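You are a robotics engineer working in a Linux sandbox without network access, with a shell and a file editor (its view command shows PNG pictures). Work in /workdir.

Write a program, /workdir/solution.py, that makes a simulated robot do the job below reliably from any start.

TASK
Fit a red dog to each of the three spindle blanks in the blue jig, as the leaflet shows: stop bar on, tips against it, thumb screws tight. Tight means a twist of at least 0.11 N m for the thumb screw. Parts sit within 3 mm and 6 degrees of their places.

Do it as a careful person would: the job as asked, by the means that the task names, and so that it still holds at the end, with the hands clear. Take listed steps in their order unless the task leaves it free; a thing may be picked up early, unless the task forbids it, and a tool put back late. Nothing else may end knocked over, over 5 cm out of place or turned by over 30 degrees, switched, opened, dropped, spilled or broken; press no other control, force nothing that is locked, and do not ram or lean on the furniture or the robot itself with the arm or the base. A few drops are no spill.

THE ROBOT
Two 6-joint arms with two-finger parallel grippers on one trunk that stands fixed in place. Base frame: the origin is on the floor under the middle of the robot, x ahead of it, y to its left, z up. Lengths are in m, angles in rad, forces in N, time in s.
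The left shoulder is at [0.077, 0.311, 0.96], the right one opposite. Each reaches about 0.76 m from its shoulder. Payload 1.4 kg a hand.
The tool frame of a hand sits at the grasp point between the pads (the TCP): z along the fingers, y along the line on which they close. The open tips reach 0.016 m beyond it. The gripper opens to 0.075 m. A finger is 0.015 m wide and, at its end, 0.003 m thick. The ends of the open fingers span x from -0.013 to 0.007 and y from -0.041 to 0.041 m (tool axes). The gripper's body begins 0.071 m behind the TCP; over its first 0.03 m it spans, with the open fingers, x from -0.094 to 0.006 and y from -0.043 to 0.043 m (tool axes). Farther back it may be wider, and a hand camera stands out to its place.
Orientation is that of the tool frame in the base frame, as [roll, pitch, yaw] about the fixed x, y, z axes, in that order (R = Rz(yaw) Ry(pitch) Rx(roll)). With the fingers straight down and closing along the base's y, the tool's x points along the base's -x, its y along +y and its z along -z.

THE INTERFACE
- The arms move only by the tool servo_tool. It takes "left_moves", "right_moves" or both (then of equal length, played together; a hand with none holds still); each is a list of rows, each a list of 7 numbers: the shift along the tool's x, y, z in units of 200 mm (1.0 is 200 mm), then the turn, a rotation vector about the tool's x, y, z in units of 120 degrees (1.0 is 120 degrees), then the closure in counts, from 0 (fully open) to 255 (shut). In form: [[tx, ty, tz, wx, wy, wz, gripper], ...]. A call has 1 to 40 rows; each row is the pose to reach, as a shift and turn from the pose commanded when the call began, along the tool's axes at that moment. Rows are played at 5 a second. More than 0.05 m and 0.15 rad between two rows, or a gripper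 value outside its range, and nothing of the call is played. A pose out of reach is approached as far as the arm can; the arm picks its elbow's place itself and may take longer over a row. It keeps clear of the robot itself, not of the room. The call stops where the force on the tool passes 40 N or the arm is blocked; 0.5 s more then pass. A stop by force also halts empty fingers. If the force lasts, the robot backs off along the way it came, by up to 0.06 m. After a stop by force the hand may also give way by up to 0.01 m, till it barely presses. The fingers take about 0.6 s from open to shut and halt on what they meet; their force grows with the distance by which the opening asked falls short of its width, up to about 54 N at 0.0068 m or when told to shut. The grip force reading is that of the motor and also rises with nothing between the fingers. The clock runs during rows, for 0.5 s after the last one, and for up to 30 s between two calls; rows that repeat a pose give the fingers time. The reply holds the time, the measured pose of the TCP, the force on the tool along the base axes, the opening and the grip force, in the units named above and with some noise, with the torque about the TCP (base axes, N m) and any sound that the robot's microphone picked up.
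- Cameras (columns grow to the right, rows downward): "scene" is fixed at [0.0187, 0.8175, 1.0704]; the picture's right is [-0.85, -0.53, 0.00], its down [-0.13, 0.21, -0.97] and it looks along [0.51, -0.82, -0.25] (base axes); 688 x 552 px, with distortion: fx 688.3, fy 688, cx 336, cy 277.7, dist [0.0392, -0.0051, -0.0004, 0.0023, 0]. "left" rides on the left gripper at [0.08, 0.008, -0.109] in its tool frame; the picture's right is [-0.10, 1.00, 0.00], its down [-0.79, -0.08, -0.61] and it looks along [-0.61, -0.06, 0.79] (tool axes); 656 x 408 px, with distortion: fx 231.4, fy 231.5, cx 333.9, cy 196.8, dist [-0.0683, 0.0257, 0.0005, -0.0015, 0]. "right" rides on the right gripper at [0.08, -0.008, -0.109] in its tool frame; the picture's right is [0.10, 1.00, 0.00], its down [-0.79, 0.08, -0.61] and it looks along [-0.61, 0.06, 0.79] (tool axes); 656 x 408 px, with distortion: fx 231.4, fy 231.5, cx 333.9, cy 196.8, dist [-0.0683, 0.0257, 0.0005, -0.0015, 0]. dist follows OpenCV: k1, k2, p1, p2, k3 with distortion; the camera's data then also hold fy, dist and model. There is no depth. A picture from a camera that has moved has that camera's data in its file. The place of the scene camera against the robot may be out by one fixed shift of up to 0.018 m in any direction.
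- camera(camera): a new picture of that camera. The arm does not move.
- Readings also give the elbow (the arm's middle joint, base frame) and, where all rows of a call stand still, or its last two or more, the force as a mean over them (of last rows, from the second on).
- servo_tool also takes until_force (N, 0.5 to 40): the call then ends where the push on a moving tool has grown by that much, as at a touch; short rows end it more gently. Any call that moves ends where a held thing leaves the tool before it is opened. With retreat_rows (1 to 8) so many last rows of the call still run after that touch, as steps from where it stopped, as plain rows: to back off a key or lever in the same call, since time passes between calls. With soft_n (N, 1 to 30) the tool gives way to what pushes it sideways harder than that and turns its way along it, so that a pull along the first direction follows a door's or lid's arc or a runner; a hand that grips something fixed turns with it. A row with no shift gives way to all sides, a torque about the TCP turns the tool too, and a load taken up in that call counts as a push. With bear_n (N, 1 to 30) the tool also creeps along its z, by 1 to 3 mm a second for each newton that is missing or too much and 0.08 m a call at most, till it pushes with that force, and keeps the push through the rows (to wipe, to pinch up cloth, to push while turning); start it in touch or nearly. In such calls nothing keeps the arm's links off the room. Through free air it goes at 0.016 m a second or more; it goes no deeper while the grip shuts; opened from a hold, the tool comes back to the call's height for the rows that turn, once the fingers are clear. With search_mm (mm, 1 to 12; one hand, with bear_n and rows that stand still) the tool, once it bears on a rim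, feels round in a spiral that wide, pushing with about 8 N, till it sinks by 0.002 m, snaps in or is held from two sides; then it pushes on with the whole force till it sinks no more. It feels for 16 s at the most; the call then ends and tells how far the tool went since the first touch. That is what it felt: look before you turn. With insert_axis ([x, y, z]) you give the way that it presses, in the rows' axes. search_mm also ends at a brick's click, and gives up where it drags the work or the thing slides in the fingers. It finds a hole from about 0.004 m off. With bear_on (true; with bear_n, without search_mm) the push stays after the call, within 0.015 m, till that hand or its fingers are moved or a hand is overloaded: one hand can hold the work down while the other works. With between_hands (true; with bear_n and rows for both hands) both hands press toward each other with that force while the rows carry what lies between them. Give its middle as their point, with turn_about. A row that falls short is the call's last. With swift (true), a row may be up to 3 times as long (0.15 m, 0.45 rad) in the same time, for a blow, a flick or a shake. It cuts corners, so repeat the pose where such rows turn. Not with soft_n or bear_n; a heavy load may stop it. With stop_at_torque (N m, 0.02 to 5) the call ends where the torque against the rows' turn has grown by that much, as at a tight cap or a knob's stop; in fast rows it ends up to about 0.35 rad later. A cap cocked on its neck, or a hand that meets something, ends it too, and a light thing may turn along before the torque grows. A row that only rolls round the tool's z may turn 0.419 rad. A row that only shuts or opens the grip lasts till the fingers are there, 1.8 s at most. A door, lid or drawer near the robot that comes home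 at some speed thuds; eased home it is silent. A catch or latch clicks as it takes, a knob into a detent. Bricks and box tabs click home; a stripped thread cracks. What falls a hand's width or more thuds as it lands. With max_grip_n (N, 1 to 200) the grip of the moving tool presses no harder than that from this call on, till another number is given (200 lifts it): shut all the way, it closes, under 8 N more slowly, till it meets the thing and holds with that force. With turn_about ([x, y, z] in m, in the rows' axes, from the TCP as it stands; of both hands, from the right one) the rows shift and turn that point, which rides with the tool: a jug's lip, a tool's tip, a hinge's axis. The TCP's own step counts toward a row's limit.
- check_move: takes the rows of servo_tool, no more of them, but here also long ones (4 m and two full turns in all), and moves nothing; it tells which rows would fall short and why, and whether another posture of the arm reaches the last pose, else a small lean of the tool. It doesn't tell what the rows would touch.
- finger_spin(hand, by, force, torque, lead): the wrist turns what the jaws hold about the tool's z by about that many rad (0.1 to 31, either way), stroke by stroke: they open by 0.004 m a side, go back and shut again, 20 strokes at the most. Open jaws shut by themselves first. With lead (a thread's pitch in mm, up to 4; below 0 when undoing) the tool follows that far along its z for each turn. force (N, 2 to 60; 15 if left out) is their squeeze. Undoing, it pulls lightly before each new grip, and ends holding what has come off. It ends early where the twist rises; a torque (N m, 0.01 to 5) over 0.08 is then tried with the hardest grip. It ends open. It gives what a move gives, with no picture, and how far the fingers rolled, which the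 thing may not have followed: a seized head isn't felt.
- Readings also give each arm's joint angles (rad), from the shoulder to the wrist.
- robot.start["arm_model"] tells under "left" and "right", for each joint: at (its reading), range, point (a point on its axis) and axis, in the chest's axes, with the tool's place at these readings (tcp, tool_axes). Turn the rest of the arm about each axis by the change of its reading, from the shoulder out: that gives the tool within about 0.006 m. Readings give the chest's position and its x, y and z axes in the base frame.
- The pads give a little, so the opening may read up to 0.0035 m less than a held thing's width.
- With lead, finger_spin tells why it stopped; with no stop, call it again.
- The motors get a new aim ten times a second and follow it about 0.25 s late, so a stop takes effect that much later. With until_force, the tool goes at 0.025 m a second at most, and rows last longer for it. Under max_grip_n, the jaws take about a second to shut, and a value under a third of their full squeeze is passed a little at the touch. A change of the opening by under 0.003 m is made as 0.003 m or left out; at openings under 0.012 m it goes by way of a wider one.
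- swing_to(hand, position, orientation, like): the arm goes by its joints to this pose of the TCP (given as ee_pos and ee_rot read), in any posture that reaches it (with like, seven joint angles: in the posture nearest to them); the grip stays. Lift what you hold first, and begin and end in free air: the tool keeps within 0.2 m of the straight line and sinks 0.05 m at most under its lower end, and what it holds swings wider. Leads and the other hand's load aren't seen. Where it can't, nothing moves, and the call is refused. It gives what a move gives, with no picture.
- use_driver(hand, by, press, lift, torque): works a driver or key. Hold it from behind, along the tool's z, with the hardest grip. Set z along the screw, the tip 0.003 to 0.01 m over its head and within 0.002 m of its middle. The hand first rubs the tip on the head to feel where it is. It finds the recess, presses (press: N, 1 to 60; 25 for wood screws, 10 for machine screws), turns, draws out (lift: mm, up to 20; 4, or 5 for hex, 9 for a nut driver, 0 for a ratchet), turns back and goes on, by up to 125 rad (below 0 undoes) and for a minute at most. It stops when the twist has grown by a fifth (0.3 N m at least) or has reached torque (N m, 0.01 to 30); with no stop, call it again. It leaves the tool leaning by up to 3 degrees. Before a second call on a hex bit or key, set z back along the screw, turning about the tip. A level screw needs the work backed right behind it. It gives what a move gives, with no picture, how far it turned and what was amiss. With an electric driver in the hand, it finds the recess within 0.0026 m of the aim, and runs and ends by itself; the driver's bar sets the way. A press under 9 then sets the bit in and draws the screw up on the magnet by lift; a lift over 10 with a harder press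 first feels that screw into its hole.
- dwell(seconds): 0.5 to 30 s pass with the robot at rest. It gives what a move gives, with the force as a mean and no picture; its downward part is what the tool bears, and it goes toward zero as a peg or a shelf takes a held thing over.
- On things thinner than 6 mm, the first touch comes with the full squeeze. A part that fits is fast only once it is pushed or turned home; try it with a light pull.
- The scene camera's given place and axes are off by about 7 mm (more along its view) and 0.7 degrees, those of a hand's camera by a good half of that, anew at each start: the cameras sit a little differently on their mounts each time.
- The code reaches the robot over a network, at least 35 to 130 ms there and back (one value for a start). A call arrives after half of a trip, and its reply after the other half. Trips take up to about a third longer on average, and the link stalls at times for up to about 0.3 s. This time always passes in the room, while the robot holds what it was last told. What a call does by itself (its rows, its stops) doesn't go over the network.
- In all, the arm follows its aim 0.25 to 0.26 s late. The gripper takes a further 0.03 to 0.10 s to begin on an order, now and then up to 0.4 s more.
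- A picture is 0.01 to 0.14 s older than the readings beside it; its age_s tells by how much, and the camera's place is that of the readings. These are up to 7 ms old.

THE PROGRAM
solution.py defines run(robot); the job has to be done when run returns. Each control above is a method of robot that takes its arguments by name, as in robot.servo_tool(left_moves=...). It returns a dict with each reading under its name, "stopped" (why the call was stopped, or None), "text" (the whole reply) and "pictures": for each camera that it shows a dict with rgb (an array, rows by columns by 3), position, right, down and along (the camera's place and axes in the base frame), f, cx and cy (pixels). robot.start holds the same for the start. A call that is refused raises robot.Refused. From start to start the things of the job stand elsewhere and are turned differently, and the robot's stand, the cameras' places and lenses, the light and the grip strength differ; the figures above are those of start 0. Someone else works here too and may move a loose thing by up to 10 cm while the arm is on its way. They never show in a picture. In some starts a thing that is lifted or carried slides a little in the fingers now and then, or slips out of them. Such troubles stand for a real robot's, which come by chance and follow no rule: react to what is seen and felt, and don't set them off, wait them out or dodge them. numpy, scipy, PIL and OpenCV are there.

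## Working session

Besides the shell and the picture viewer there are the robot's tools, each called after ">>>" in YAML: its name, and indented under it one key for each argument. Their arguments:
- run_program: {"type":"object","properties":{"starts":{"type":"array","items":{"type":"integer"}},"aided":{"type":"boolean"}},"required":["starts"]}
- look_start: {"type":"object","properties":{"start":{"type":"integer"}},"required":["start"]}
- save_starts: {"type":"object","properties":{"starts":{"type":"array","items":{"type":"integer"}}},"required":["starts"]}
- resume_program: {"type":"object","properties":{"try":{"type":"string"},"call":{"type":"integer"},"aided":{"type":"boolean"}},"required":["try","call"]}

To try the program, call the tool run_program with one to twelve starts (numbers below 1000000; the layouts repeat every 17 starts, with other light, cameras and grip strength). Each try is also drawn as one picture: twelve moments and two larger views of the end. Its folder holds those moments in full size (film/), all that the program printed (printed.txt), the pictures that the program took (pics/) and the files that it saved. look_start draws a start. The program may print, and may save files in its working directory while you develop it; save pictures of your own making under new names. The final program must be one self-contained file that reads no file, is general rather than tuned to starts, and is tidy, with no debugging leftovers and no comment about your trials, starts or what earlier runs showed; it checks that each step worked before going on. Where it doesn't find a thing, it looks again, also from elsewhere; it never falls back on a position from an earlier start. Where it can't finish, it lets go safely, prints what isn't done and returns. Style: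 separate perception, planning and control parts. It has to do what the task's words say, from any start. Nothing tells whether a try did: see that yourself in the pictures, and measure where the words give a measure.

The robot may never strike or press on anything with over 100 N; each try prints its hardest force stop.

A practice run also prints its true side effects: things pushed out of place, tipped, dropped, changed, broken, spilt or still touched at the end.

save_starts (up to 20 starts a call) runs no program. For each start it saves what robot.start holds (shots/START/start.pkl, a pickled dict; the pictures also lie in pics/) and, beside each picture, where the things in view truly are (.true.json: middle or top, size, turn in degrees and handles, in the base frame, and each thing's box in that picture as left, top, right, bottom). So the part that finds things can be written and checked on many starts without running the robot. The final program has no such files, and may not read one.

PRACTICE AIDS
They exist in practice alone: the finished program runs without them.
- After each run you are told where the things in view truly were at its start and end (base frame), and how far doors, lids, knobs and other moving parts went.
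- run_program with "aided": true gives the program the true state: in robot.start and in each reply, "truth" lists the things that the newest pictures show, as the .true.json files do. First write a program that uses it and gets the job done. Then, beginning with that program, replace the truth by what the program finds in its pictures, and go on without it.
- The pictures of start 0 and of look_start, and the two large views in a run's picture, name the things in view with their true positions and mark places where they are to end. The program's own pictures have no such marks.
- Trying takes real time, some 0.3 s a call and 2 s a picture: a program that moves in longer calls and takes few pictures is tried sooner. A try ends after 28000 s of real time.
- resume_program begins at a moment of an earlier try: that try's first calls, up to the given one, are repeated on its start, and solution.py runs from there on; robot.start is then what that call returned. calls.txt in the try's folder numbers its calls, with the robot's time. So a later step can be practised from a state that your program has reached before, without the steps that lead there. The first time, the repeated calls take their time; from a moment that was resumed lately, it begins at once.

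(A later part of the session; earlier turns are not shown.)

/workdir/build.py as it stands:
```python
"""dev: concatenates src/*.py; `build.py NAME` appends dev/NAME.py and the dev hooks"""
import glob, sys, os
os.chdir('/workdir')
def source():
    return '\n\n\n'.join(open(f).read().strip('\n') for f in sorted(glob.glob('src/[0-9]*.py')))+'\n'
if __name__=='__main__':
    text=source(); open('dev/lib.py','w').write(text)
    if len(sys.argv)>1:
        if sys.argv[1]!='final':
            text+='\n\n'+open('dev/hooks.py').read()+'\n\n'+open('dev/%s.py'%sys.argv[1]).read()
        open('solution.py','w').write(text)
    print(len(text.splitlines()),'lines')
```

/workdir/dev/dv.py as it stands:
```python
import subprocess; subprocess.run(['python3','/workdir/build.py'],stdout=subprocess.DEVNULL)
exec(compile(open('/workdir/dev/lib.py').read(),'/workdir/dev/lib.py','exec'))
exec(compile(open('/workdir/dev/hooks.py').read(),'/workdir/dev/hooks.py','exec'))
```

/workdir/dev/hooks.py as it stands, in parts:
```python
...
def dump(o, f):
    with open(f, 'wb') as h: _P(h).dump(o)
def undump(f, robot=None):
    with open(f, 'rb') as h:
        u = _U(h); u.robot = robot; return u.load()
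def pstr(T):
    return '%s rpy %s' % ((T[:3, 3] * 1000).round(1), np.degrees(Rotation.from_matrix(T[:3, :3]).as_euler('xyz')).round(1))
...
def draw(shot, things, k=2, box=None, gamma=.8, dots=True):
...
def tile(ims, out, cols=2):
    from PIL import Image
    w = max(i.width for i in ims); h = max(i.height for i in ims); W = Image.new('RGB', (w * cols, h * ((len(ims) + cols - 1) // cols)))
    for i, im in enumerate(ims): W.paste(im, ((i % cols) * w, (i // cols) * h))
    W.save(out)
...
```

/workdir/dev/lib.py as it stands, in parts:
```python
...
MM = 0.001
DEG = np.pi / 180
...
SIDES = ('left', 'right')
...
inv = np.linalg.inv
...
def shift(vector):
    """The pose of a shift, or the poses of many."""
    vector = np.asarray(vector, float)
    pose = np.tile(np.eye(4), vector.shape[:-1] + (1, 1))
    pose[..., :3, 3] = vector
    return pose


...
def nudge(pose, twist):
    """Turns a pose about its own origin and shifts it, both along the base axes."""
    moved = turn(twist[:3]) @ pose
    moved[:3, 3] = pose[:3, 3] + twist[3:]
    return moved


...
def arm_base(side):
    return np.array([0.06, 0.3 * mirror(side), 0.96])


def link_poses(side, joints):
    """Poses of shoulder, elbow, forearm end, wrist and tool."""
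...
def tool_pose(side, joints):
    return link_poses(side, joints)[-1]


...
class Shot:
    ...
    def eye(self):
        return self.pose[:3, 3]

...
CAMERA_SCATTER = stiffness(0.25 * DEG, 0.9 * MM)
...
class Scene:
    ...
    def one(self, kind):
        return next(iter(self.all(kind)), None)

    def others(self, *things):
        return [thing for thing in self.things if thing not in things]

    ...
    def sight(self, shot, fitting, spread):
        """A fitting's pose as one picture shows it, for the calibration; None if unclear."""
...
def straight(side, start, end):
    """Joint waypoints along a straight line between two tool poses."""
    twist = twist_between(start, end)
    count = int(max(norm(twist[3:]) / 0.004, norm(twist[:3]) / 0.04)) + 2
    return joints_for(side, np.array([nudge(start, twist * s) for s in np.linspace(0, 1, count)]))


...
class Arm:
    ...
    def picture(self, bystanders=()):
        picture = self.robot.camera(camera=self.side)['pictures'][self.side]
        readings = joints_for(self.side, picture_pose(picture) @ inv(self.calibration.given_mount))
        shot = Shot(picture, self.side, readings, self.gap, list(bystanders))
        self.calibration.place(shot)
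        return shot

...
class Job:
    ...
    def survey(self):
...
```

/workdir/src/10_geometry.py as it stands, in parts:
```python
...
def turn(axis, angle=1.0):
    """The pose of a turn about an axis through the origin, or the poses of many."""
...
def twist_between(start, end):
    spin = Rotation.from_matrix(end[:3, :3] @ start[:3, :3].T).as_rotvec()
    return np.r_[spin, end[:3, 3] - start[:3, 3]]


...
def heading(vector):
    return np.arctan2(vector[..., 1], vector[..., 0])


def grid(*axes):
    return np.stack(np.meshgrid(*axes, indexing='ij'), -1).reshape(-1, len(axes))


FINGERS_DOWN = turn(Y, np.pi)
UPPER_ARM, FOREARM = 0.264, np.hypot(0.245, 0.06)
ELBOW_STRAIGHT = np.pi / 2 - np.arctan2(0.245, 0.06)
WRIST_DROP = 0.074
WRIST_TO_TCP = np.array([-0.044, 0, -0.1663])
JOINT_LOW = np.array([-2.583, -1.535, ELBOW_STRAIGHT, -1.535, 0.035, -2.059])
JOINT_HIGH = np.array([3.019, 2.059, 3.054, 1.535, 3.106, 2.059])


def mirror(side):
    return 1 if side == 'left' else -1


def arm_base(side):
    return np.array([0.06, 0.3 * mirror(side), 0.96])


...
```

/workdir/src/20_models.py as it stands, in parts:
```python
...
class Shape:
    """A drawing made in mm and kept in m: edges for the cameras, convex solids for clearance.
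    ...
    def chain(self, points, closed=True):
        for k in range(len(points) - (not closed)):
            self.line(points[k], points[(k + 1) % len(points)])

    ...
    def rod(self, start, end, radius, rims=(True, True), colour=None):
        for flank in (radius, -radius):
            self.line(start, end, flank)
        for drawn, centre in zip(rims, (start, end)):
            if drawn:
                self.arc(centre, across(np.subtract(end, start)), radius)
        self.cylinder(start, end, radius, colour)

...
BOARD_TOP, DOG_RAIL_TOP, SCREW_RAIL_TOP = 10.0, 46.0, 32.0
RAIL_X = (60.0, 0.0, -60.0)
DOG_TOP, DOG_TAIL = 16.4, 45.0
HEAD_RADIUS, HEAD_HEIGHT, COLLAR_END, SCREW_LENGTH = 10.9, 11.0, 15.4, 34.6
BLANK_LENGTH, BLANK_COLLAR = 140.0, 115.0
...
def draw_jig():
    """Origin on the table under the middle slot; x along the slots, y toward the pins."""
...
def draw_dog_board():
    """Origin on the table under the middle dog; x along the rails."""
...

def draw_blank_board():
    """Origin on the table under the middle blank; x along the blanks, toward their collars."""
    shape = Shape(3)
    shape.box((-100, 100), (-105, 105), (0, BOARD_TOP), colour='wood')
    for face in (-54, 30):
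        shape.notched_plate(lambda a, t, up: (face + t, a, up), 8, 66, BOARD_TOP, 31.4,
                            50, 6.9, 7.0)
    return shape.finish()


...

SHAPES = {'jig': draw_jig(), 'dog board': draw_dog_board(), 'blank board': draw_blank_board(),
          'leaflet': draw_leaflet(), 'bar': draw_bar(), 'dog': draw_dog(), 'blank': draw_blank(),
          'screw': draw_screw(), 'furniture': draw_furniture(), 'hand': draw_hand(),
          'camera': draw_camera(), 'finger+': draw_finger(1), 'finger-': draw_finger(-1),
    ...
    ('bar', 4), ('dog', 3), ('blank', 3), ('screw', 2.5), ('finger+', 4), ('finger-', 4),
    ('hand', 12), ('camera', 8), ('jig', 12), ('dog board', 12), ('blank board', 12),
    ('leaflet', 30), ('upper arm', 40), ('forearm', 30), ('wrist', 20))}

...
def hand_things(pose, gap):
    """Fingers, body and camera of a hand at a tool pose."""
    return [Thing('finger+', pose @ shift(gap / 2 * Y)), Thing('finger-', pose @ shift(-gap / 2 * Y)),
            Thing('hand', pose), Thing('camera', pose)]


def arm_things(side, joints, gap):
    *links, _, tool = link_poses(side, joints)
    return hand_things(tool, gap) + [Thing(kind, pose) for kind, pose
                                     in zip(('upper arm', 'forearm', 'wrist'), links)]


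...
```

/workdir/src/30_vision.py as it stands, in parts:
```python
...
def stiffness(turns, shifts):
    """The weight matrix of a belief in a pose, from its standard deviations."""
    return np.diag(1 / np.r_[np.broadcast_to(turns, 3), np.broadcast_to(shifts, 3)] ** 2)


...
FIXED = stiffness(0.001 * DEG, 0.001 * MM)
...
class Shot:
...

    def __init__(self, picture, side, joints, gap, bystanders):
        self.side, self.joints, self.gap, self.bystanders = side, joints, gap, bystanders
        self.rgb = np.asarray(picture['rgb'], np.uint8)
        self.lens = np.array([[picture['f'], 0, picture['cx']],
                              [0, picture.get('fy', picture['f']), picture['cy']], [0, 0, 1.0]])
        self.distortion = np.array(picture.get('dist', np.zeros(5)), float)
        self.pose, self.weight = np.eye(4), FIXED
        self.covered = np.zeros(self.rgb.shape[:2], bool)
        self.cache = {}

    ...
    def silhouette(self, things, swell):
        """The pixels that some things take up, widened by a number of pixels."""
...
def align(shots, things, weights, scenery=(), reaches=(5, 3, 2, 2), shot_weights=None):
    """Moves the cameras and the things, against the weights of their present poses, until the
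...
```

```bash
cd /workdir && cat > dev/t7.py <<'EOF'
exec(open('/workdir/dev/dv.py').read())
D=pickle.load(open('/tmp/sight.pkl','rb'))
def logs(A,B): return np.c_[Rotation.from_matrix(B[:,:3,:3]@A[:,:3,:3].transpose(0,2,1)).as_rotvec(),B[:,:3,3]-A[:,:3,3]]
def height(side,q):
    s,e,f,w,t=link_poses(side,q)
    pt=lambda P,p:(P@np.r_[p,1])[...,2]
    return 9.8*(1.2*pt(s,[0,0,.13])+.9*pt(e,[.12,0,.05])+.45*pt(f,[0,0,-.05])+.4*pt(w,[0,0,-.02])+.75*pt(t,[-.035,0,-.1]))
def torque(side,q): return -np.stack([(height(side,q+1e-4*d)-height(side,q))/1e-4 for d in np.eye(6)],-1)
G=dict(off=(12,.05),mount=(12,None),marks=(6,.1),trunk=(6,[.02,.02,1e-6,1e-6,1e-6,.005]),base=(12,[.01,.01,.01,.003,.003,.003]*2),sag=(6,[.001,.003,.005,.02,.02,.02]),sag2=(12,[.001,.002,.003,.01,.01,.01]*2),back=(6,.005),gain=(12,.01),wave=(24,.005))
def model(x,d,mounts,marks,T):
    out=[]
    for i,side in enumerate(SIDES):
        e=[r for r in d if r[0]==side]; q=np.array([r[1] for r in e]); dq=np.tile(x['off'][6*i:6*i+6],(len(q),1))
        dq+=(x['sag']+x['sag2'][6*i:6*i+6])*(T[i]-[0,7,3,0,0,0])
        dq+=x['back']*np.array([r[5] for r in e])+x['gain'][6*i:6*i+6]*(q-[0,.8,1.2,1.2,1.57,0])
        B=shift(arm_base(side)); C=shift([0,0,.96])
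        V=nudge(C,x['trunk'])@inv(C)@nudge(B,x['base'][6*i:6*i+6])@inv(B)@tool_pose(side,q+dq)@nudge(mounts[side][0],x['mount'][6*i:6*i+6])
        M={k:nudge(marks[k],np.r_[0,0,v[0],v[1],v[2],0]) for k,v in zip(('jig','dog board'),x['marks'].reshape(2,3))}
        out.append(logs(np.array([M[r[2]]@inv(r[3]) for r in e]),V))
    return np.concatenate(out)
for use in ([],['sag'],['trunk','sag'],['trunk','sag','sag2'],['trunk','sag','back'],['trunk','sag','gain'],['trunk','sag','base']):
    tot=[];P=[]
    for name,d,mounts,marks,tr in D:
        T=[torque(s,np.array([r[1] for r in d if r[0]==s])) for s in SIDES]
        keys=['off','mount','marks']+use; sd=np.concatenate([np.broadcast_to(G[k][1] or [.005]*3+[.001]*3+[.005]*3+[.001]*3,G[k][0]) for k in keys])
        def un(y):
            x={k:np.zeros(G[k][0]) for k in G}; o=0
            for k in keys: x[k]=(y*sd)[o:o+G[k][0]]; o+=G[k][0]
            return x
        W=np.array([np.linalg.cholesky(inv(inv(r[4])+inv(CAMERA_SCATTER))).T for s in SIDES for r in d if r[0]==s])
        f=lambda y:np.einsum('nij,nj->ni',W,model(un(y),d,mounts,marks,T))
        s=least_squares(lambda y:np.r_[f(y).ravel(),y],np.zeros(len(sd)),loss='soft_l1',f_scale=2,max_nfev=10); x=un(s.x)
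        tot.append(np.sqrt(np.median(f(s.x)**2,0))/.675); P.append(np.r_[x['sag']*1000,np.degrees(x['trunk'][:2]),x['trunk'][5]*1000,np.degrees(x['mount'][[1,7]]),x['back']*1000])
    print(use,np.mean(tot,0)); print(np.array(P) if use==['trunk','sag'] else np.array(P).mean(0))
print(T[0][:6])
EOF
python3 dev/t7.py
```

```text
[] [1.35 1.22 0.68 0.74 1.32 1.18]
[ 0.    0.    0.    0.    0.    0.    0.    0.    0.   -0.32 -0.24  0.    0.    0.    0.    0.    0.  ]
['sag'] [1.12 1.05 0.68 0.76 1.25 1.09]
[ 0.    1.2  -0.38  7.41  2.16  2.35  0.    0.    0.   -0.3  -0.19  0.    0.    0.    0.    0.    0.  ]
['trunk', 'sag'] [0.82 0.88 0.58 0.73 1.07 1.  ]
[[ 0.    0.72  0.81  8.28  4.85  0.42  0.2  -0.37 -0.33 -0.21 -0.21  0.    0.    0.    0.    0.    0.  ]
 [ 0.    0.38  0.62  4.46  0.25  0.07  0.12 -0.21  1.21 -0.02 -0.01  0.    0.    0.    0.    0.    0.  ]
 [-0.    1.26  0.71  7.38  3.87  0.14  0.18 -0.49  1.33 -0.08 -0.05  0.    0.    0.    0.    0.    0.  ]
 [ 0.    1.35 -2.6   8.82 14.98  1.21 -0.05 -1.04 -2.45 -0.64 -0.18  0.    0.    0.    0.    0.    0.  ]
 [ 0.    1.02  0.38  3.29  2.96 -0.13 -0.15 -0.33  0.55 -0.03 -0.03  0.    0.    0.    0.    0.    0.  ]
 [ 0.    1.2  -0.62 14.21 14.04  0.79  0.13 -0.83 -2.61 -0.45 -0.58  0.    0.    0.    0.    0.    0.  ]
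 [-0.    1.15  0.46  7.68 10.73  2.92  0.27 -0.97 -3.44 -0.56 -0.58  0.    0.    0.    0.    0.    0.  ]
 [ 0.    0.62 -0.39  0.51  1.02  0.06 -0.28 -0.1  -0.3  -0.03 -0.02  0.    0.    0.    0.    0.    0.  ]
 [-0.    1.09  0.72  9.76  9.44 -0.04 -0.11 -0.71 -0.3  -0.27 -0.09  0.    0.    0.    0.    0.    0.  ]
 [-0.    0.6   1.67  7.51 23.56  5.03  0.04 -0.7   0.64 -0.47 -0.57  0.    0.    0.    0.    0.    0.  ]]
['trunk', 'sag', 'sag2'] [0.76 0.82 0.59 0.73 1.05 0.99]
[-0.    0.79  0.22  6.7   7.72  1.01  0.04 -0.59 -0.44 -0.28 -0.23  0.    0.    0.    0.    0.    0.  ]
['trunk', 'sag', 'back'] [0.81 0.86 0.53 0.72 0.93 0.91]
[ 0.    0.93 -0.13  7.26  8.62 -0.57  0.03 -0.59  0.02 -0.27 -0.22 -1.21 -0.57 -0.23 -0.05 -0.39 -0.36]
['trunk', 'sag', 'gain'] [0.7  0.73 0.56 0.66 0.98 0.99]
[ 0.    0.96  0.1   7.11  6.93  0.96  0.03 -0.58 -0.78 -0.28 -0.23  0.    0.    0.    0.    0.    0.  ]
['trunk', 'sag', 'base'] [0.72 0.8  0.57 0.64 1.01 0.97]
[ 0.    0.97  0.33  7.22  8.5   1.19  0.03 -0.52 -0.41 -0.27 -0.24  0.    0.    0.    0.    0.    0.  ]
[[-0.   10.49  5.21  0.27 -0.    0.01]
 [ 0.    9.17  4.84  0.34 -0.44  0.  ]
 [-0.    9.    5.11  0.02  0.21  0.01]
 [-0.    9.    5.11  0.02  0.21  0.01]
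 [-0.   12.03  5.41  0.32 -0.17  0.01]
 [-0.   12.03  5.41  0.32 -0.17  0.01]]
```

```bash
cd /workdir && cat dump_truth.py; python3 - <<'EOF'
import json,glob
for s in range(17):
    seen={}
    for f in glob.glob(f'shots/{s}/pics/*.true.json'):
        j=json.load(open(f)); j=j if isinstance(j,list) else j.get('things',j)
        for t in j: seen[t['name']]=t
    print(s,[(k,v.get('centre'),v.get('size'),v.get('yaw')) for k,v in seen.items() if k not in('carrier dog','spindle blank','thumb screw','stop bar','dog board','blank board')])
EOF
cat > dev/t8.py <<'EOF'
exec(open('/workdir/dev/dv.py').read())
job,S,log=undump('/workdir/runs/009_start7/survey.pkl')
tile([draw(s,[],k=.6) for s in S],'pics/a.png',4)
print({t['name'] for s in S for t in s.truth})
print([t for s in S for t in s.truth if 'lea' in t['name']][:1])
EOF
python3 dev/t8.py
```

```text
import json,sys,glob
for s in range(17):
    th={}
    for c in ['scene','left','right']:
        for t in json.load(open(f'shots/{s}/pics/000_{c}.true.json'))['things']:
            th[(t['name'],tuple(t['centre']))]=t
    print('== start',s)
    for k in sorted(th):
        t=th[k]; print('  ',t['name'],t['centre'],t['size'],t['yaw'],t['tilt'],t['foot_top_z'], {a:b for a,b in t.items() if a not in ('name','centre','size','yaw','tilt','foot_top_z','box')} or '')
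0 []
1 []
2 []
3 []
4 []
5 []
6 []
7 []
8 []
9 []
10 []
11 []
12 []
13 []
14 []
15 []
16 []
{'blank board', 'thumb screw', 'carrier dog', 'spindle blank', 'dog board', 'stop bar', 'dog fitting leaflet'}
[{'name': 'dog fitting leaflet', 'centre': [0.858, -0.102, 0.873], 'size': [0.42, 0.193, 0.265], 'yaw': -91.0, 'tilt': 0, 'foot_top_z': [0.74, 1.005]}]
```

View /workdir/pics/a.png

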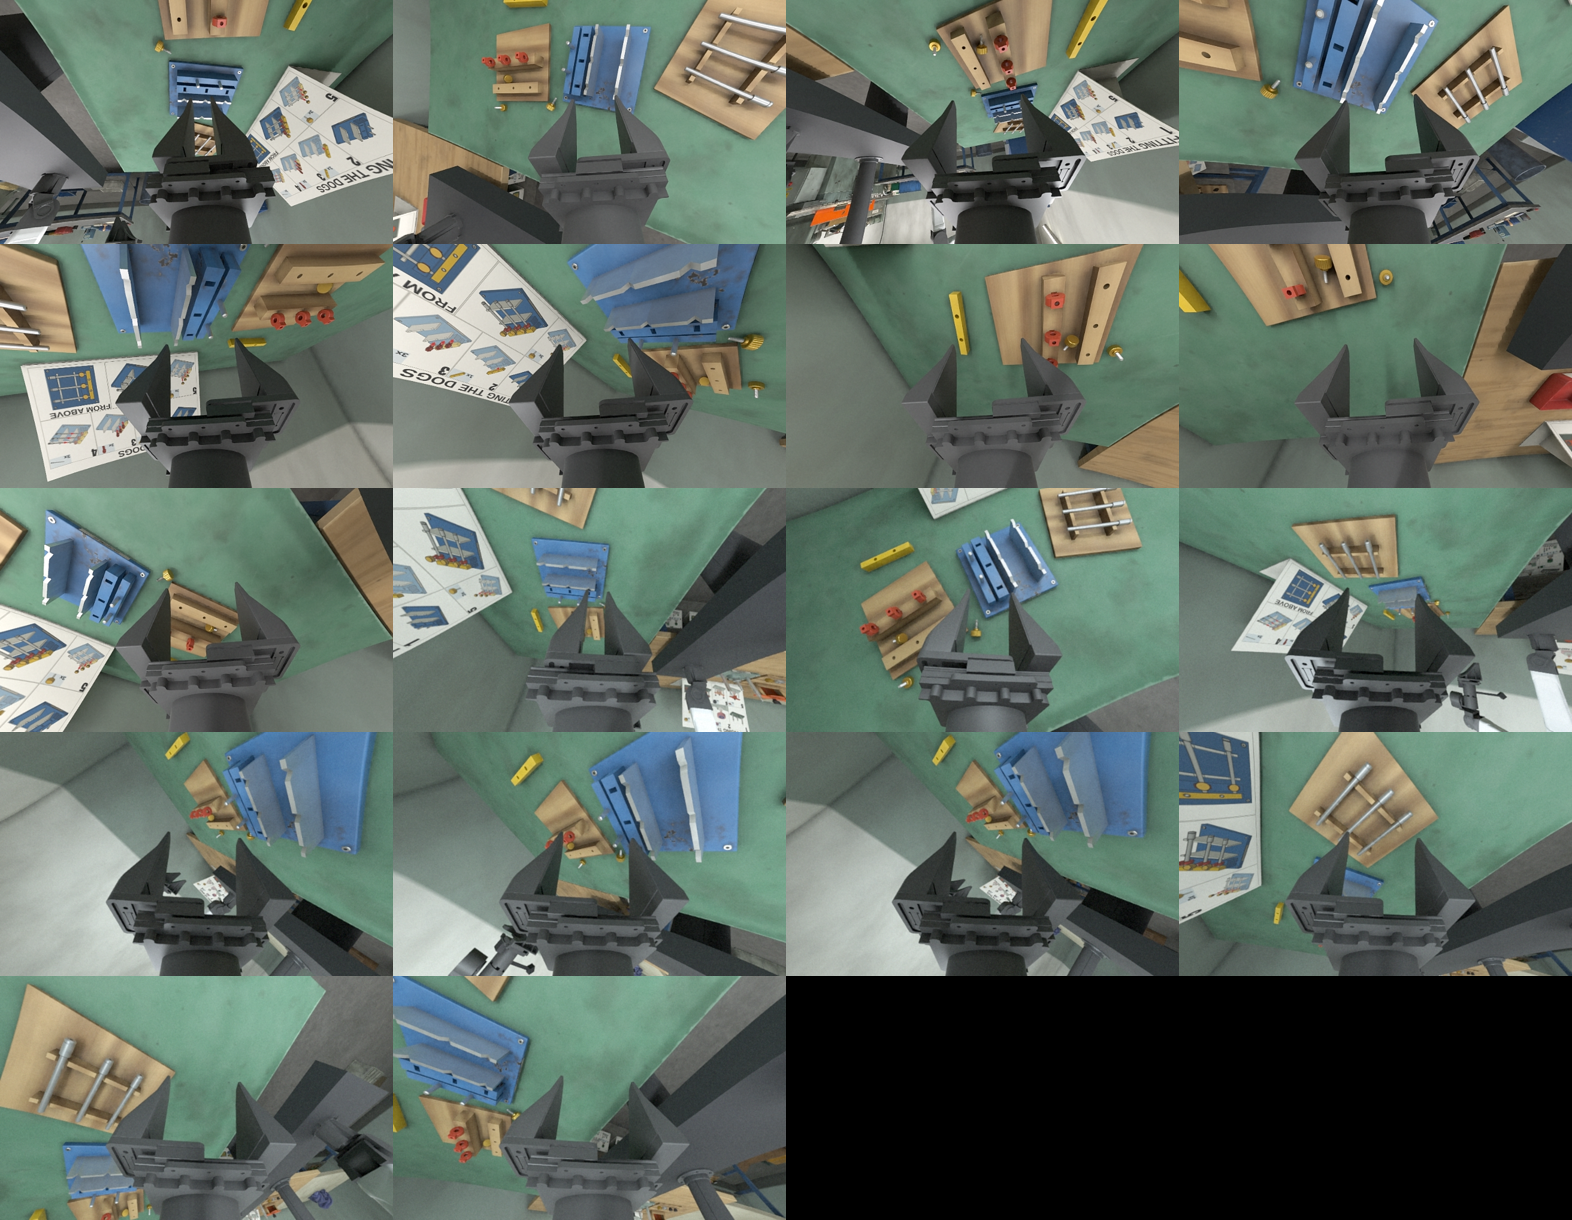

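```bash
cd /workdir && cat > dev/t8.py <<'EOF'
exec(open('/workdir/dev/dv.py').read())
import glob
for f in sorted(glob.glob('/workdir/runs/00[89]_*/survey.pkl')):
    job,S,log=undump(f)
    tr={t['name']:t for s in S for t in s.truth}
    l=tr.get('dog fitting leaflet')
    print(f.split('/')[-2],l and (l['centre'],l['size'],l['yaw']),'jig',pstr(job.scene.one('jig').pose), set(tr)-{'blank board', 'thumb screw', 'carrier dog', 'spindle blank', 'dog board', 'stop bar', 'dog fitting leaflet'})
print(log[3])
EOF
python3 dev/t8.py; grep -n "stop" runs/00*/printed.txt | head
```

```text
008_start0 ([0.8, 0.161, 0.873], [0.42, 0.193, 0.265], -79.0) jig [515.5  68.4 740. ] rpy [-0.  -0.  -2.5] set()
008_start2 ([0.842, -0.089, 0.873], [0.42, 0.193, 0.265], -85.0) jig [522.8 -73.9 740. ] rpy [ 0.   0.  -2.8] set()
009_start1 ([0.831, 0.018, 0.873], [0.42, 0.193, 0.265], -92.0) jig [540.3 -20.8 740. ] rpy [ 0.  0. -1.] set()
009_start10 ([0.812, -0.039, 0.873], [0.42, 0.193, 0.265], -88.0) jig [532.2  43.3 740. ] rpy [0.  0.  0.8] set()
009_start12 ([0.834, -0.134, 0.873], [0.42, 0.193, 0.265], -91.0) jig [535.8 -17.3 740. ] rpy [ 0.   0.  -0.7] set()
009_start14 ([0.83, -0.086, 0.873], [0.42, 0.193, 0.265], -98.0) jig [539.9 -22.9 740. ] rpy [ 0.   0.  -1.4] set()
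009_start15 ([0.862, -0.06, 0.873], [0.42, 0.193, 0.265], -94.0) jig [539.9 -20.2 740. ] rpy [ 0.   0.  -0.6] set()
009_start16 ([0.833, -0.104, 0.873], [0.42, 0.193, 0.265], -78.0) jig [539.7  28.  740. ] rpy [ 0.   0.  -0.9] set()
009_start4 ([0.82, -0.185, 0.873], [0.42, 0.193, 0.265], -86.0) jig [532.8 -71.3 740. ] rpy [ 0.   0.  -1.1] {'scrapbox'}
009_start5 ([0.784, 0.111, 0.873], [0.42, 0.193, 0.265], -94.0) jig [553.  118.1 740. ] rpy [ 0.   0.  -2.3] set()
009_start7 ([0.858, -0.102, 0.873], [0.42, 0.193, 0.265], -91.0) jig [543.   52.1 740. ] rpy [0.  0.  1.7] set()
009_start8 ([0.855, -0.147, 0.873], [0.42, 0.193, 0.265], -95.0) jig [544.2 -25.3 740. ] rpy [ 0.   0.  -1.7] set()
(4, 'servo_tool', {'left_moves': [[-0.14131557547744727, -0.051877355451596385, 0.01338287182867437, 0.004412568370214301, -0.00898407418236037, 0.05774824076088614, 187], [-0.2630104932721364, -0.11696035399088589, 0.01868945243773068, 0.005166871394863757, -0.017793408001397202, 0.1127671675676968, 187], [-0.381062114991243, -0.1966586205850654, 0.02679868737962443, 0.006118501993668218, -0.02663314253841546, 0.16778326316072284, 187], [-0.4938274138114543, -0.2907515303487779, 0.037638893006437524, 0.0072712348375127776, -0.035527911753040216, 0.22279028118242206, 187], [-0.5996548612311433, -0.3988065619644657, 0.05112965466662067, 0.008629877685060619, -0.044500641125725736, 0.27776854368273096, 187], [-0.6969850245479348, -0.5202603911353693, 0.06719190286842314, 0.010201315995887122, -0.05357938360341268, 0.332725721785994, 187], [-0.7842895161343122, -0.65435630109994, 0.08574048421034264, 0.011993781082853707, -0.06279123501173121, 0.38765776091477494, 187], [-0.8601098720538242, -0.8001591496226473, 0.10668500579702422, 0.014017041269960095, -0.07216383847508981, 0.4425569529697838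, 187], [-0.9230763474697368, -0.9565502171224738, 0.12992781135845732, 0.01628230191315683, -0.08172496345020829, 0.49740841975397637, 187], [-0.9709160961593474, -1.1180756011726987, 0.15471473959453808, 0.018737331498082065, -0.09126037126377602, 0.5508496201001882, 187], [-1.0037877875195844, -1.2837113194324745, 0.1809383240498147, 0.02139202203715274, -0.10083433596193576, 0.6031531139902618, 187], [-1.021740590555137, -1.4520248491518177, 0.20843942363515666, 0.02425107761707858, -0.11047874837302463, 0.6544032821568918, 187], [-1.021740590555137, -1.4520248491518177, 0.20843942363515666, 0.02425107761707858, -0.11047874837302463, 0.6544032821568918, 187]]}, {'stopped': None, 'clock': 6.8, 'left_ee_pos': [0.4924, 0.1368, 0.9676], 'left_ee_rot': [3.037, 0.181, 1.768], 'left_force': [-1.5, 0.6, -0.3], 'left_moment': [0.0, 0.02, 0.04], 'left_finger_gap': 0.0201, 'left_grip_force': 0.0, 'left_joint angles': [0.407, 0.723, 0.0, 0.878, 1.353, 1.482, -0.949], 'left_elbow': [0.2389, 0.223, 1.1578], 'right_ee_pos': [0.3194, -0.2322, 1.0222], 'right_ee_rot': [3.135, 0.003, 3.14], 'right_force': [0.1, -0.3, 0.3], 'right_moment': [0.0, 0.01, -0.01], 'right_finger_gap': 0.075, 'right_grip_force': 0.1, 'right_joint angles': [0.216, 0.155, 0.0, 1.489, 1.492, 1.564, 0.218], 'right_elbow': [0.1189, -0.2867, 1.2209], "left joints allow a turn about the tool's z of": [1.047, -3.142], 'chest position': [0.0001, -0.0001, 0.9601], 'chest axes': [[1.0, 0.0, 0.0], [0.0, 1.0, 0.0], [0.0, 0.0, 1.0]], 'truth': [{'name': 'stop bar', 'centre': [0.684, 0.22, 0.76], 'size': [0.016, 0.14, 0.022], 'yaw': -104.0, 'tilt': 8, 'foot_top_z': [0.74, 0.78]}, {'name': 'carrier dog', 'centre': [0.572, 0.251, 0.784], 'size': [0.012, 0.025, 0.061], 'yaw': -91.0, 'tilt': 0, 'foot_top_z': [0.753, 0.814]}, {'name':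 'spindle blank', 'centre': [0.384, -0.269, 0.77], 'size': [0.012, 0.012, 0.14], 'yaw': 140.0, 'tilt': 90, 'foot_top_z': [0.764, 0.776]}, {'name': 'carrier dog', 'centre': [0.571, 0.191, 0.784], 'size': [0.012, 0.025, 0.061], 'yaw': -91.0, 'tilt': 0, 'foot_top_z': [0.753, 0.814]}, {'name': 'spindle blank', 'centre': [0.43, -0.29, 0.77], 'size': [0.012, 0.012, 0.14], 'yaw': 66.0, 'tilt': 90, 'foot_top_z': [0.764, 0.776]}, {'name': 'carrier dog', 'centre': [0.571, 0.131, 0.784], 'size': [0.012, 0.025, 0.061], 'yaw': -91.0, 'tilt': 0, 'foot_top_z': [0.753, 0.814]}, {'name': 'spindle blank', 'centre': [0.475, -0.31, 0.77], 'size': [0.012, 0.012, 0.14], 'yaw': -7.0, 'tilt': 90, 'foot_top_z': [0.764, 0.776]}, {'name': 'thumb screw', 'centre': [0.424, 0.266, 0.751], 'size': [0.022, 0.022, 0.035], 'yaw': -179.0, 'tilt': 90, 'foot_top_z': [0.738, 0.764]}, {'name': 'thumb screw', 'centre': [0.446, 0.229, 0.751], 'size': [0.022, 0.022, 0.035], 'yaw': 152.0, 'tilt': 90, 'foot_top_z': [0.737, 0.765]}, {'name': 'thumb screw', 'centre': [0.498, 0.095, 0.758], 'size': [0.022, 0.022, 0.035], 'yaw': 1.0, 'tilt': 70, 'foot_top_z': [0.742, 0.775]}, {'name': 'dog board', 'centre': [0.571, 0.191, 0.763], 'size': [0.2, 0.21, 0.046], 'yaw': -91.0, 'tilt': 0, 'foot_top_z': [0.74, 0.786]}, {'name': 'blank board', 'centre': [0.43, -0.29, 0.755], 'size': [0.2, 0.21, 0.031], 'yaw': -114.0, 'tilt': 0, 'foot_top_z': [0.74, 0.771]}]})
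```

```bash
cd /workdir && cat > dev/t8.py <<'EOF'
exec(open('/workdir/dev/dv.py').read())
job,S,log=undump('/workdir/runs/009_start4/survey.pkl')
I=[s for s in S if any(t['name']=='scrapbox' for t in s.truth)]
print([t for t in I[0].truth if t['name']=='scrapbox'],len(I))
tile([draw(s,[],k=1) for s in I[:4]],'pics/a.png',2)
EOF
python3 dev/t8.py
```

```text
[{'name': 'scrapbox', 'centre': [-0.13, 0.51, 0.757], 'size': [0.12, 0.12, 0.035], 'yaw': 0.0, 'tilt': 0, 'foot_top_z': [0.74, 0.775]}] 9
```

View /workdir/pics/a.png

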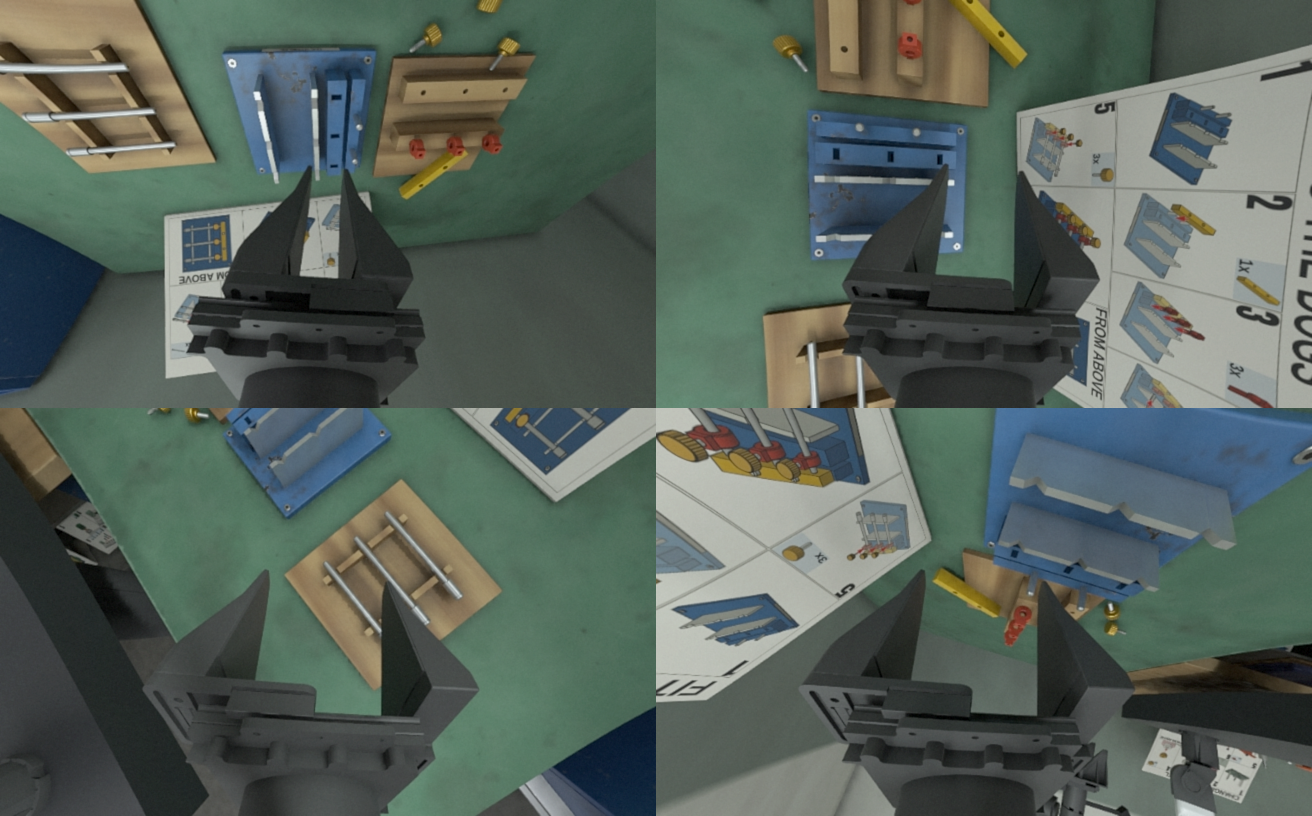

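```bash
cd /workdir && mkdir -p data && cat > dev/t8.py <<'EOF'
exec(open('/workdir/dev/dv.py').read())
import glob
for f in sorted(glob.glob('/workdir/runs/00[89]_*/survey.pkl')):
    job,S,log=undump(f)
    raw=[dict(side=s.side,joints=s.joints,gap=s.gap,rgb=s.rgb,f=s.lens[0,0],fy=s.lens[1,1],cx=s.lens[0,2],cy=s.lens[1,2],dist=s.distortion,truth=s.truth,by=[(t.kind,t.pose) for t in s.bystanders]) for s in S]
    pickle.dump((raw,{k:a.calibration.given_mount for k,a in job.arms.items()}),open('/workdir/data/%s.pkl'%f.split('/')[-2].split('start')[1],'wb'))
EOF
python3 dev/t8.py; rm dev/*fit.pkl; 
python3 - <<'EOF'
s=open('/workdir/src/10_geometry.py').read()
i=s.index('def arm_base(side)')
s=s[:i]+'''class Chain:
    """The kinematics of one arm on a trunk that may stand a little askew."""

    def __init__(self, side, trunk=np.eye(4)):
        self.sign = mirror(side)
        self.base = shift(0.96 * Z) @ trunk @ shift([0.06, 0.3 * self.sign, 0])

    def links(self, joints):
        """Poses of shoulder, elbow, forearm end, wrist and tool."""
        q = np.moveaxis(np.asarray(joints, float), -1, 0)
        shoulder = self.base @ turn(Z, -self.sign * q[0]) @ shift(0.02 * X) @ turn(Y, q[1])
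        elbow = shoulder @ shift(UPPER_ARM * Z) @ turn(Y, q[2] - np.pi / 2)
        forearm = elbow @ shift([0.245, 0, 0.06]) @ turn(Y, q[3] - np.pi / 2)
        wrist = forearm @ shift(-WRIST_DROP * Z) @ turn(X, self.sign * (q[4] - np.pi / 2))
        tool = wrist @ turn(Z, self.sign * q[5]) @ shift(WRIST_TO_TCP) @ FINGERS_DOWN
        return shoulder, elbow, forearm, wrist, tool

    def tool(self, joints):
        return self.links(joints)[-1]

    def joints(self, pose):
        """Joint angles that give a tool pose (or many); not a number where it is out of reach."""
        hand = inv(self.base) @ pose @ FINGERS_DOWN
        wrist = hand[..., :3, 3] - hand[..., :3, :3] @ WRIST_TO_TCP
        bearing = heading(wrist)
        local = turn(Z, -bearing) @ hand
        swing = np.arcsin(np.clip(-local[..., 1, 2], -1, 1))
        pitch = np.arctan2(local[..., 0, 2], local[..., 2, 2])
        roll = np.arctan2(local[..., 1, 0], local[..., 1, 1])
        out = np.hypot(wrist[..., 0], wrist[..., 1]) - 0.02 + WRIST_DROP * np.sin(pitch)
        up = wrist[..., 2] + WRIST_DROP * np.cos(pitch)
        cosine = (out ** 2 + up ** 2 - UPPER_ARM ** 2 - FOREARM ** 2) / (2 * UPPER_ARM * FOREARM)
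        bend = np.arccos(np.where(np.abs(cosine) <= 1, cosine, np.nan))
        lean = np.arctan2(out, up) - np.arctan2(FOREARM * np.sin(bend),
                                                UPPER_ARM + FOREARM * np.cos(bend))
        elbow = bend + ELBOW_STRAIGHT
        return np.stack([-self.sign * bearing, lean, elbow, pitch - lean - elbow + np.pi,
                         self.sign * swing + np.pi / 2, self.sign * roll], -1)

    def jacobian(self, joints):
        """The tool's twist per radian of each joint."""
        return twist_between(self.tool(joints), self.tool(joints + 1e-5 * np.eye(6))).T / 1e-5

    def weight_torques(self, joints):
        """Roughly the torques that the arm's own weight puts on its joints."""
        links = self.links(np.asarray(joints)[..., None, :] + 1e-4 * np.eye(7, 6))
        energy = sum(9.8 * mass * (link @ (*middle, 1))[..., 2]
                     for link, (mass, middle) in zip(links, LINK_MASSES))
        return (energy[..., 6:] - energy[..., :6]) / 1e-4


def joint_room(joints):
    """How far the joints are from their limits and the elbow is from straight."""
    room = np.minimum(joints - JOINT_LOW, JOINT_HIGH - joints)
    room[..., 2] -= 0.2
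    return np.nan_to_num(room.min(-1), nan=-1.0)
'''
s=s.replace('''    spin = Rotation.from_matrix(end[:3, :3] @ start[:3, :3].T).as_rotvec()
    return np.r_[spin, end[:3, 3] - start[:3, 3]]
''','''    """The twist that nudges one pose, or many, to others."""
    change = end[..., :3, :3] @ np.swapaxes(start[..., :3, :3], -1, -2)
    spin = Rotation.from_matrix(change.reshape(-1, 3, 3)).as_rotvec().reshape(change.shape[:-1])
    return np.concatenate([spin, end[..., :3, 3] - start[..., :3, 3]], -1)
''')
s=s.replace('''JOINT_HIGH = np.array([3.019, 2.059, 3.054, 1.535, 3.106, 2.059])
''','''JOINT_HIGH = np.array([3.019, 2.059, 3.054, 1.535, 3.106, 2.059])
LINK_MASSES = ((1.2, (0, 0, 0.13)), (0.9, (0.12, 0, 0.05)), (0.45, (0, 0, -0.05)),
               (0.4, (0, 0, -0.02)), (0.75, (-0.035, 0, -0.1)))
''')
open('/workdir/src/10_geometry.py','w').write(s)

s=open('/workdir/src/20_models.py').read()
s=s.replace('''def arm_things(side, joints, gap):
    *links, _, tool = link_poses(side, joints)''','''def arm_things(chain, joints, gap):
    *links, _, tool = chain.links(joints)''')
s=s.replace('''def draw_blank_board():
    """Origin on the table under the middle blank; x along the blanks, toward their collars."""
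    shape = Shape(3)
''','''def draw_blank_board(stocked):
    """Origin on the table under the middle blank; x along the blanks, toward their collars."""
    shape = Shape(3)
    for y in RACK_Y if stocked else ():
        tip = np.array([-BLANK_LENGTH / 2, y, RACK_HEIGHT])
        shape.rod(tip, tip + BLANK_COLLAR * X, 4, (True, False), 'steel')
        shape.rod(tip + BLANK_COLLAR * X, tip + BLANK_LENGTH * X, 5.8, colour='steel')
''').replace("                            50, 6.9, 7.0)","                            RACK_Y[2], 6.9, 7.0)")
s=s.replace("RAIL_X = (60.0, 0.0, -60.0)\n","RAIL_X = (60.0, 0.0, -60.0)\nRACK_Y, RACK_HEIGHT = (-50.0, 0.0, 50.0), 30.0\n")
s=s.replace("""SHAPES = {'jig': draw_jig(), 'dog board': draw_dog_board(), 'blank board': draw_blank_board(),
""","""SHAPES = {'jig': draw_jig(), 'dog board': draw_dog_board(),
          'blank board': draw_blank_board(False), 'stocked board': draw_blank_board(True),
""").replace("('blank board', 12),\n","('blank board', 12),\n    ('stocked board', 12), ")
open('/workdir/src/20_models.py','w').write(s)
EOF
cat > src/35_calibration.py <<'EOF'
# ======================================================================================
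# Perception: where the hands and their cameras truly are
# ======================================================================================

def picture_pose(picture):
    """The camera pose that the motors' readings give."""
    axes = np.array([picture['right'], picture['down'], picture['along']], float).T
    pose = shift(picture['position'])
    pose[:3, :3] = Rotation.from_matrix(axes).as_matrix()
    return pose


def read_pose(reply, side):
    pose = shift(reply[side + '_ee_pos'])
    pose[:3, :3] = Rotation.from_euler('xyz', reply[side + '_ee_rot']).as_matrix()
    return pose


ROUGH_CAMERA = stiffness(3 * DEG, 12 * MM)
CAMERA_SCATTER = stiffness(0.3 * DEG, 1.2 * MM)
USUAL_TORQUES = np.array([0, 9, 5, 0, 0, 0])
USUAL_SAG = np.array([0, 1, 0.3, 7, 7, 1]) / 1000
SAG_SPREAD = np.array([0.1, 1, 2, 6, 10, 10]) / 1000
TRUNK_SPREAD = np.array([0.5 * DEG, 0.8 * DEG, 3 * MM])


class Calibration:
    """How one arm's true joints differ from its readings, and the true seat of its camera."""

    def __init__(self, side, given_mount):
        self.side, self.given_mount = side, given_mount
        self.ideal = self.chain = Chain(side)
        self.mount = self.finger_mount = given_mount
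        self.mount_weight = stiffness(0.5 * DEG, 6 * MM)
        self.offsets, self.sag = np.zeros(6), USUAL_SAG
        self.sightings = []

    def errors(self, joints):
        """What has to be added to the readings in a posture, or in many."""
        return self.offsets + self.sag * (self.ideal.weight_torques(joints) - USUAL_TORQUES)

    def place(self, shot):
        """Sets a shot's camera pose by the arm's readings, and marks what the hand covers."""
        tool = self.chain.tool(shot.readings + self.errors(shot.readings))
        shot.pose = tool @ self.mount
        shot.weight = CAMERA_SCATTER if len(self.sightings) > 2 else ROUGH_CAMERA
        shot.covered = shot.silhouette(
            hand_things(shot.pose @ inv(self.finger_mount), shot.gap)[:3], 2)

    def fit_mount(self, shots):
        """Finds the camera's seat from the edges of the fingers; tells how well they matched."""
        best = None
        for offset in grid((-5, 0, 5), (-5, 0, 5), (-8, 0, 8)) * MM:
            mount, weight, match = self.given_mount @ shift(offset), self.mount_weight, 0
            for shot in shots:
                shot.pose, shot.covered = mount, np.zeros_like(shot.covered)
                fingers = hand_things(np.eye(4), shot.gap)[:2]
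                fit = align([shot], fingers, [FIXED] * 2, shot_weights=[weight])
                mount, weight, match = fit.poses[0], fit.weights[0], match + fit.match.mean()
            if best is None or match > best[0]:
                best = match, mount, weight
        match, self.finger_mount, self.mount_weight = best
        self.mount = self.finger_mount
        return match / len(shots)


@dataclass
class Sighting:
    """A thing that lies on the table as a camera saw it, and the weight of that view."""
    readings: np.ndarray
    mark: Thing
    seen: np.ndarray
    weight: np.ndarray


def root(*weights):
    """What scales a twist to standard deviations, under several independent errors."""
    return np.linalg.cholesky(inv(sum(inv(weight) for weight in weights))).T


def calibrate(calibrations):
    """Fits trunk, sag, joint offsets, camera seats and the sighted things to all sightings."""
    marks = list({id(s.mark): s.mark for c in calibrations for s in c.sightings}.values())
    starts = [mark.pose for mark in marks]
    roots = [np.array([root(s.weight, CAMERA_SCATTER) for s in c.sightings]) for c in calibrations]
    seats = [inv(root(c.mount_weight, stiffness(0.1 * DEG, 0.3 * MM))) for c in calibrations]

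    def adopt(values):
        trunk, sag, arms, places = np.split(values, [3, 9, 33])
        roll, pitch, rise = trunk * TRUNK_SPREAD
        for c, own, seat in zip(calibrations, arms.reshape(2, 12), seats):
            c.chain = Chain(c.side, shift(rise * Z) @ turn([roll, pitch, 0]))
            c.sag, c.offsets = USUAL_SAG + sag * SAG_SPREAD, own[:6] * 2.5 * DEG
            c.mount = nudge(c.finger_mount, seat @ own[6:])
        for mark, start, (yaw, x, y) in zip(marks, starts, 0.1 * places.reshape(-1, 3)):
            mark.pose = nudge(start, np.r_[0, 0, yaw, x, y, 0])

    def residuals(values):
        adopt(values)
        rows = [values]
        for c, own_roots in zip(calibrations, roots):
            if c.sightings:
                readings = np.array([s.readings for s in c.sightings])
                views = c.chain.tool(readings + c.errors(readings)) @ c.mount
                seen = np.array([s.mark.pose @ inv(s.seen) for s in c.sightings])
                rows.append((own_roots @ twist_between(seen, views)[..., None]).ravel())
        return np.concatenate(rows)

    guess = np.zeros(33 + 3 * len(marks))
    guess[9:15], guess[21:27] = (c.offsets / (2.5 * DEG) for c in calibrations)
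    adopt(least_squares(residuals, guess, loss='soft_l1', f_scale=2.0, max_nfev=10).x)
EOF
sed -i 's/def __init__(self, picture, side, joints, gap, bystanders):/def __init__(self, picture, side, readings, gap, bystanders):/; s/self.side, self.joints, self.gap, self.bystanders = side, joints, gap, bystanders/self.side, self.readings, self.gap, self.bystanders = side, readings, gap, bystanders/' src/30_vision.py
grep -n "SKINS = " -A5 src/20_models.py
```

```text
335:SKINS = {kind: SHAPES[kind].skin(spacing * MM) for kind, spacing in (
336-    ('bar', 4), ('dog', 3), ('blank', 3), ('screw', 2.5), ('finger+', 4), ('finger-', 4),
337-    ('hand', 12), ('camera', 8), ('jig', 12), ('dog board', 12), ('blank board', 12),
338-    ('stocked board', 12),     ('leaflet', 30), ('upper arm', 40), ('forearm', 30), ('wrist', 20))}
339-
340-
```

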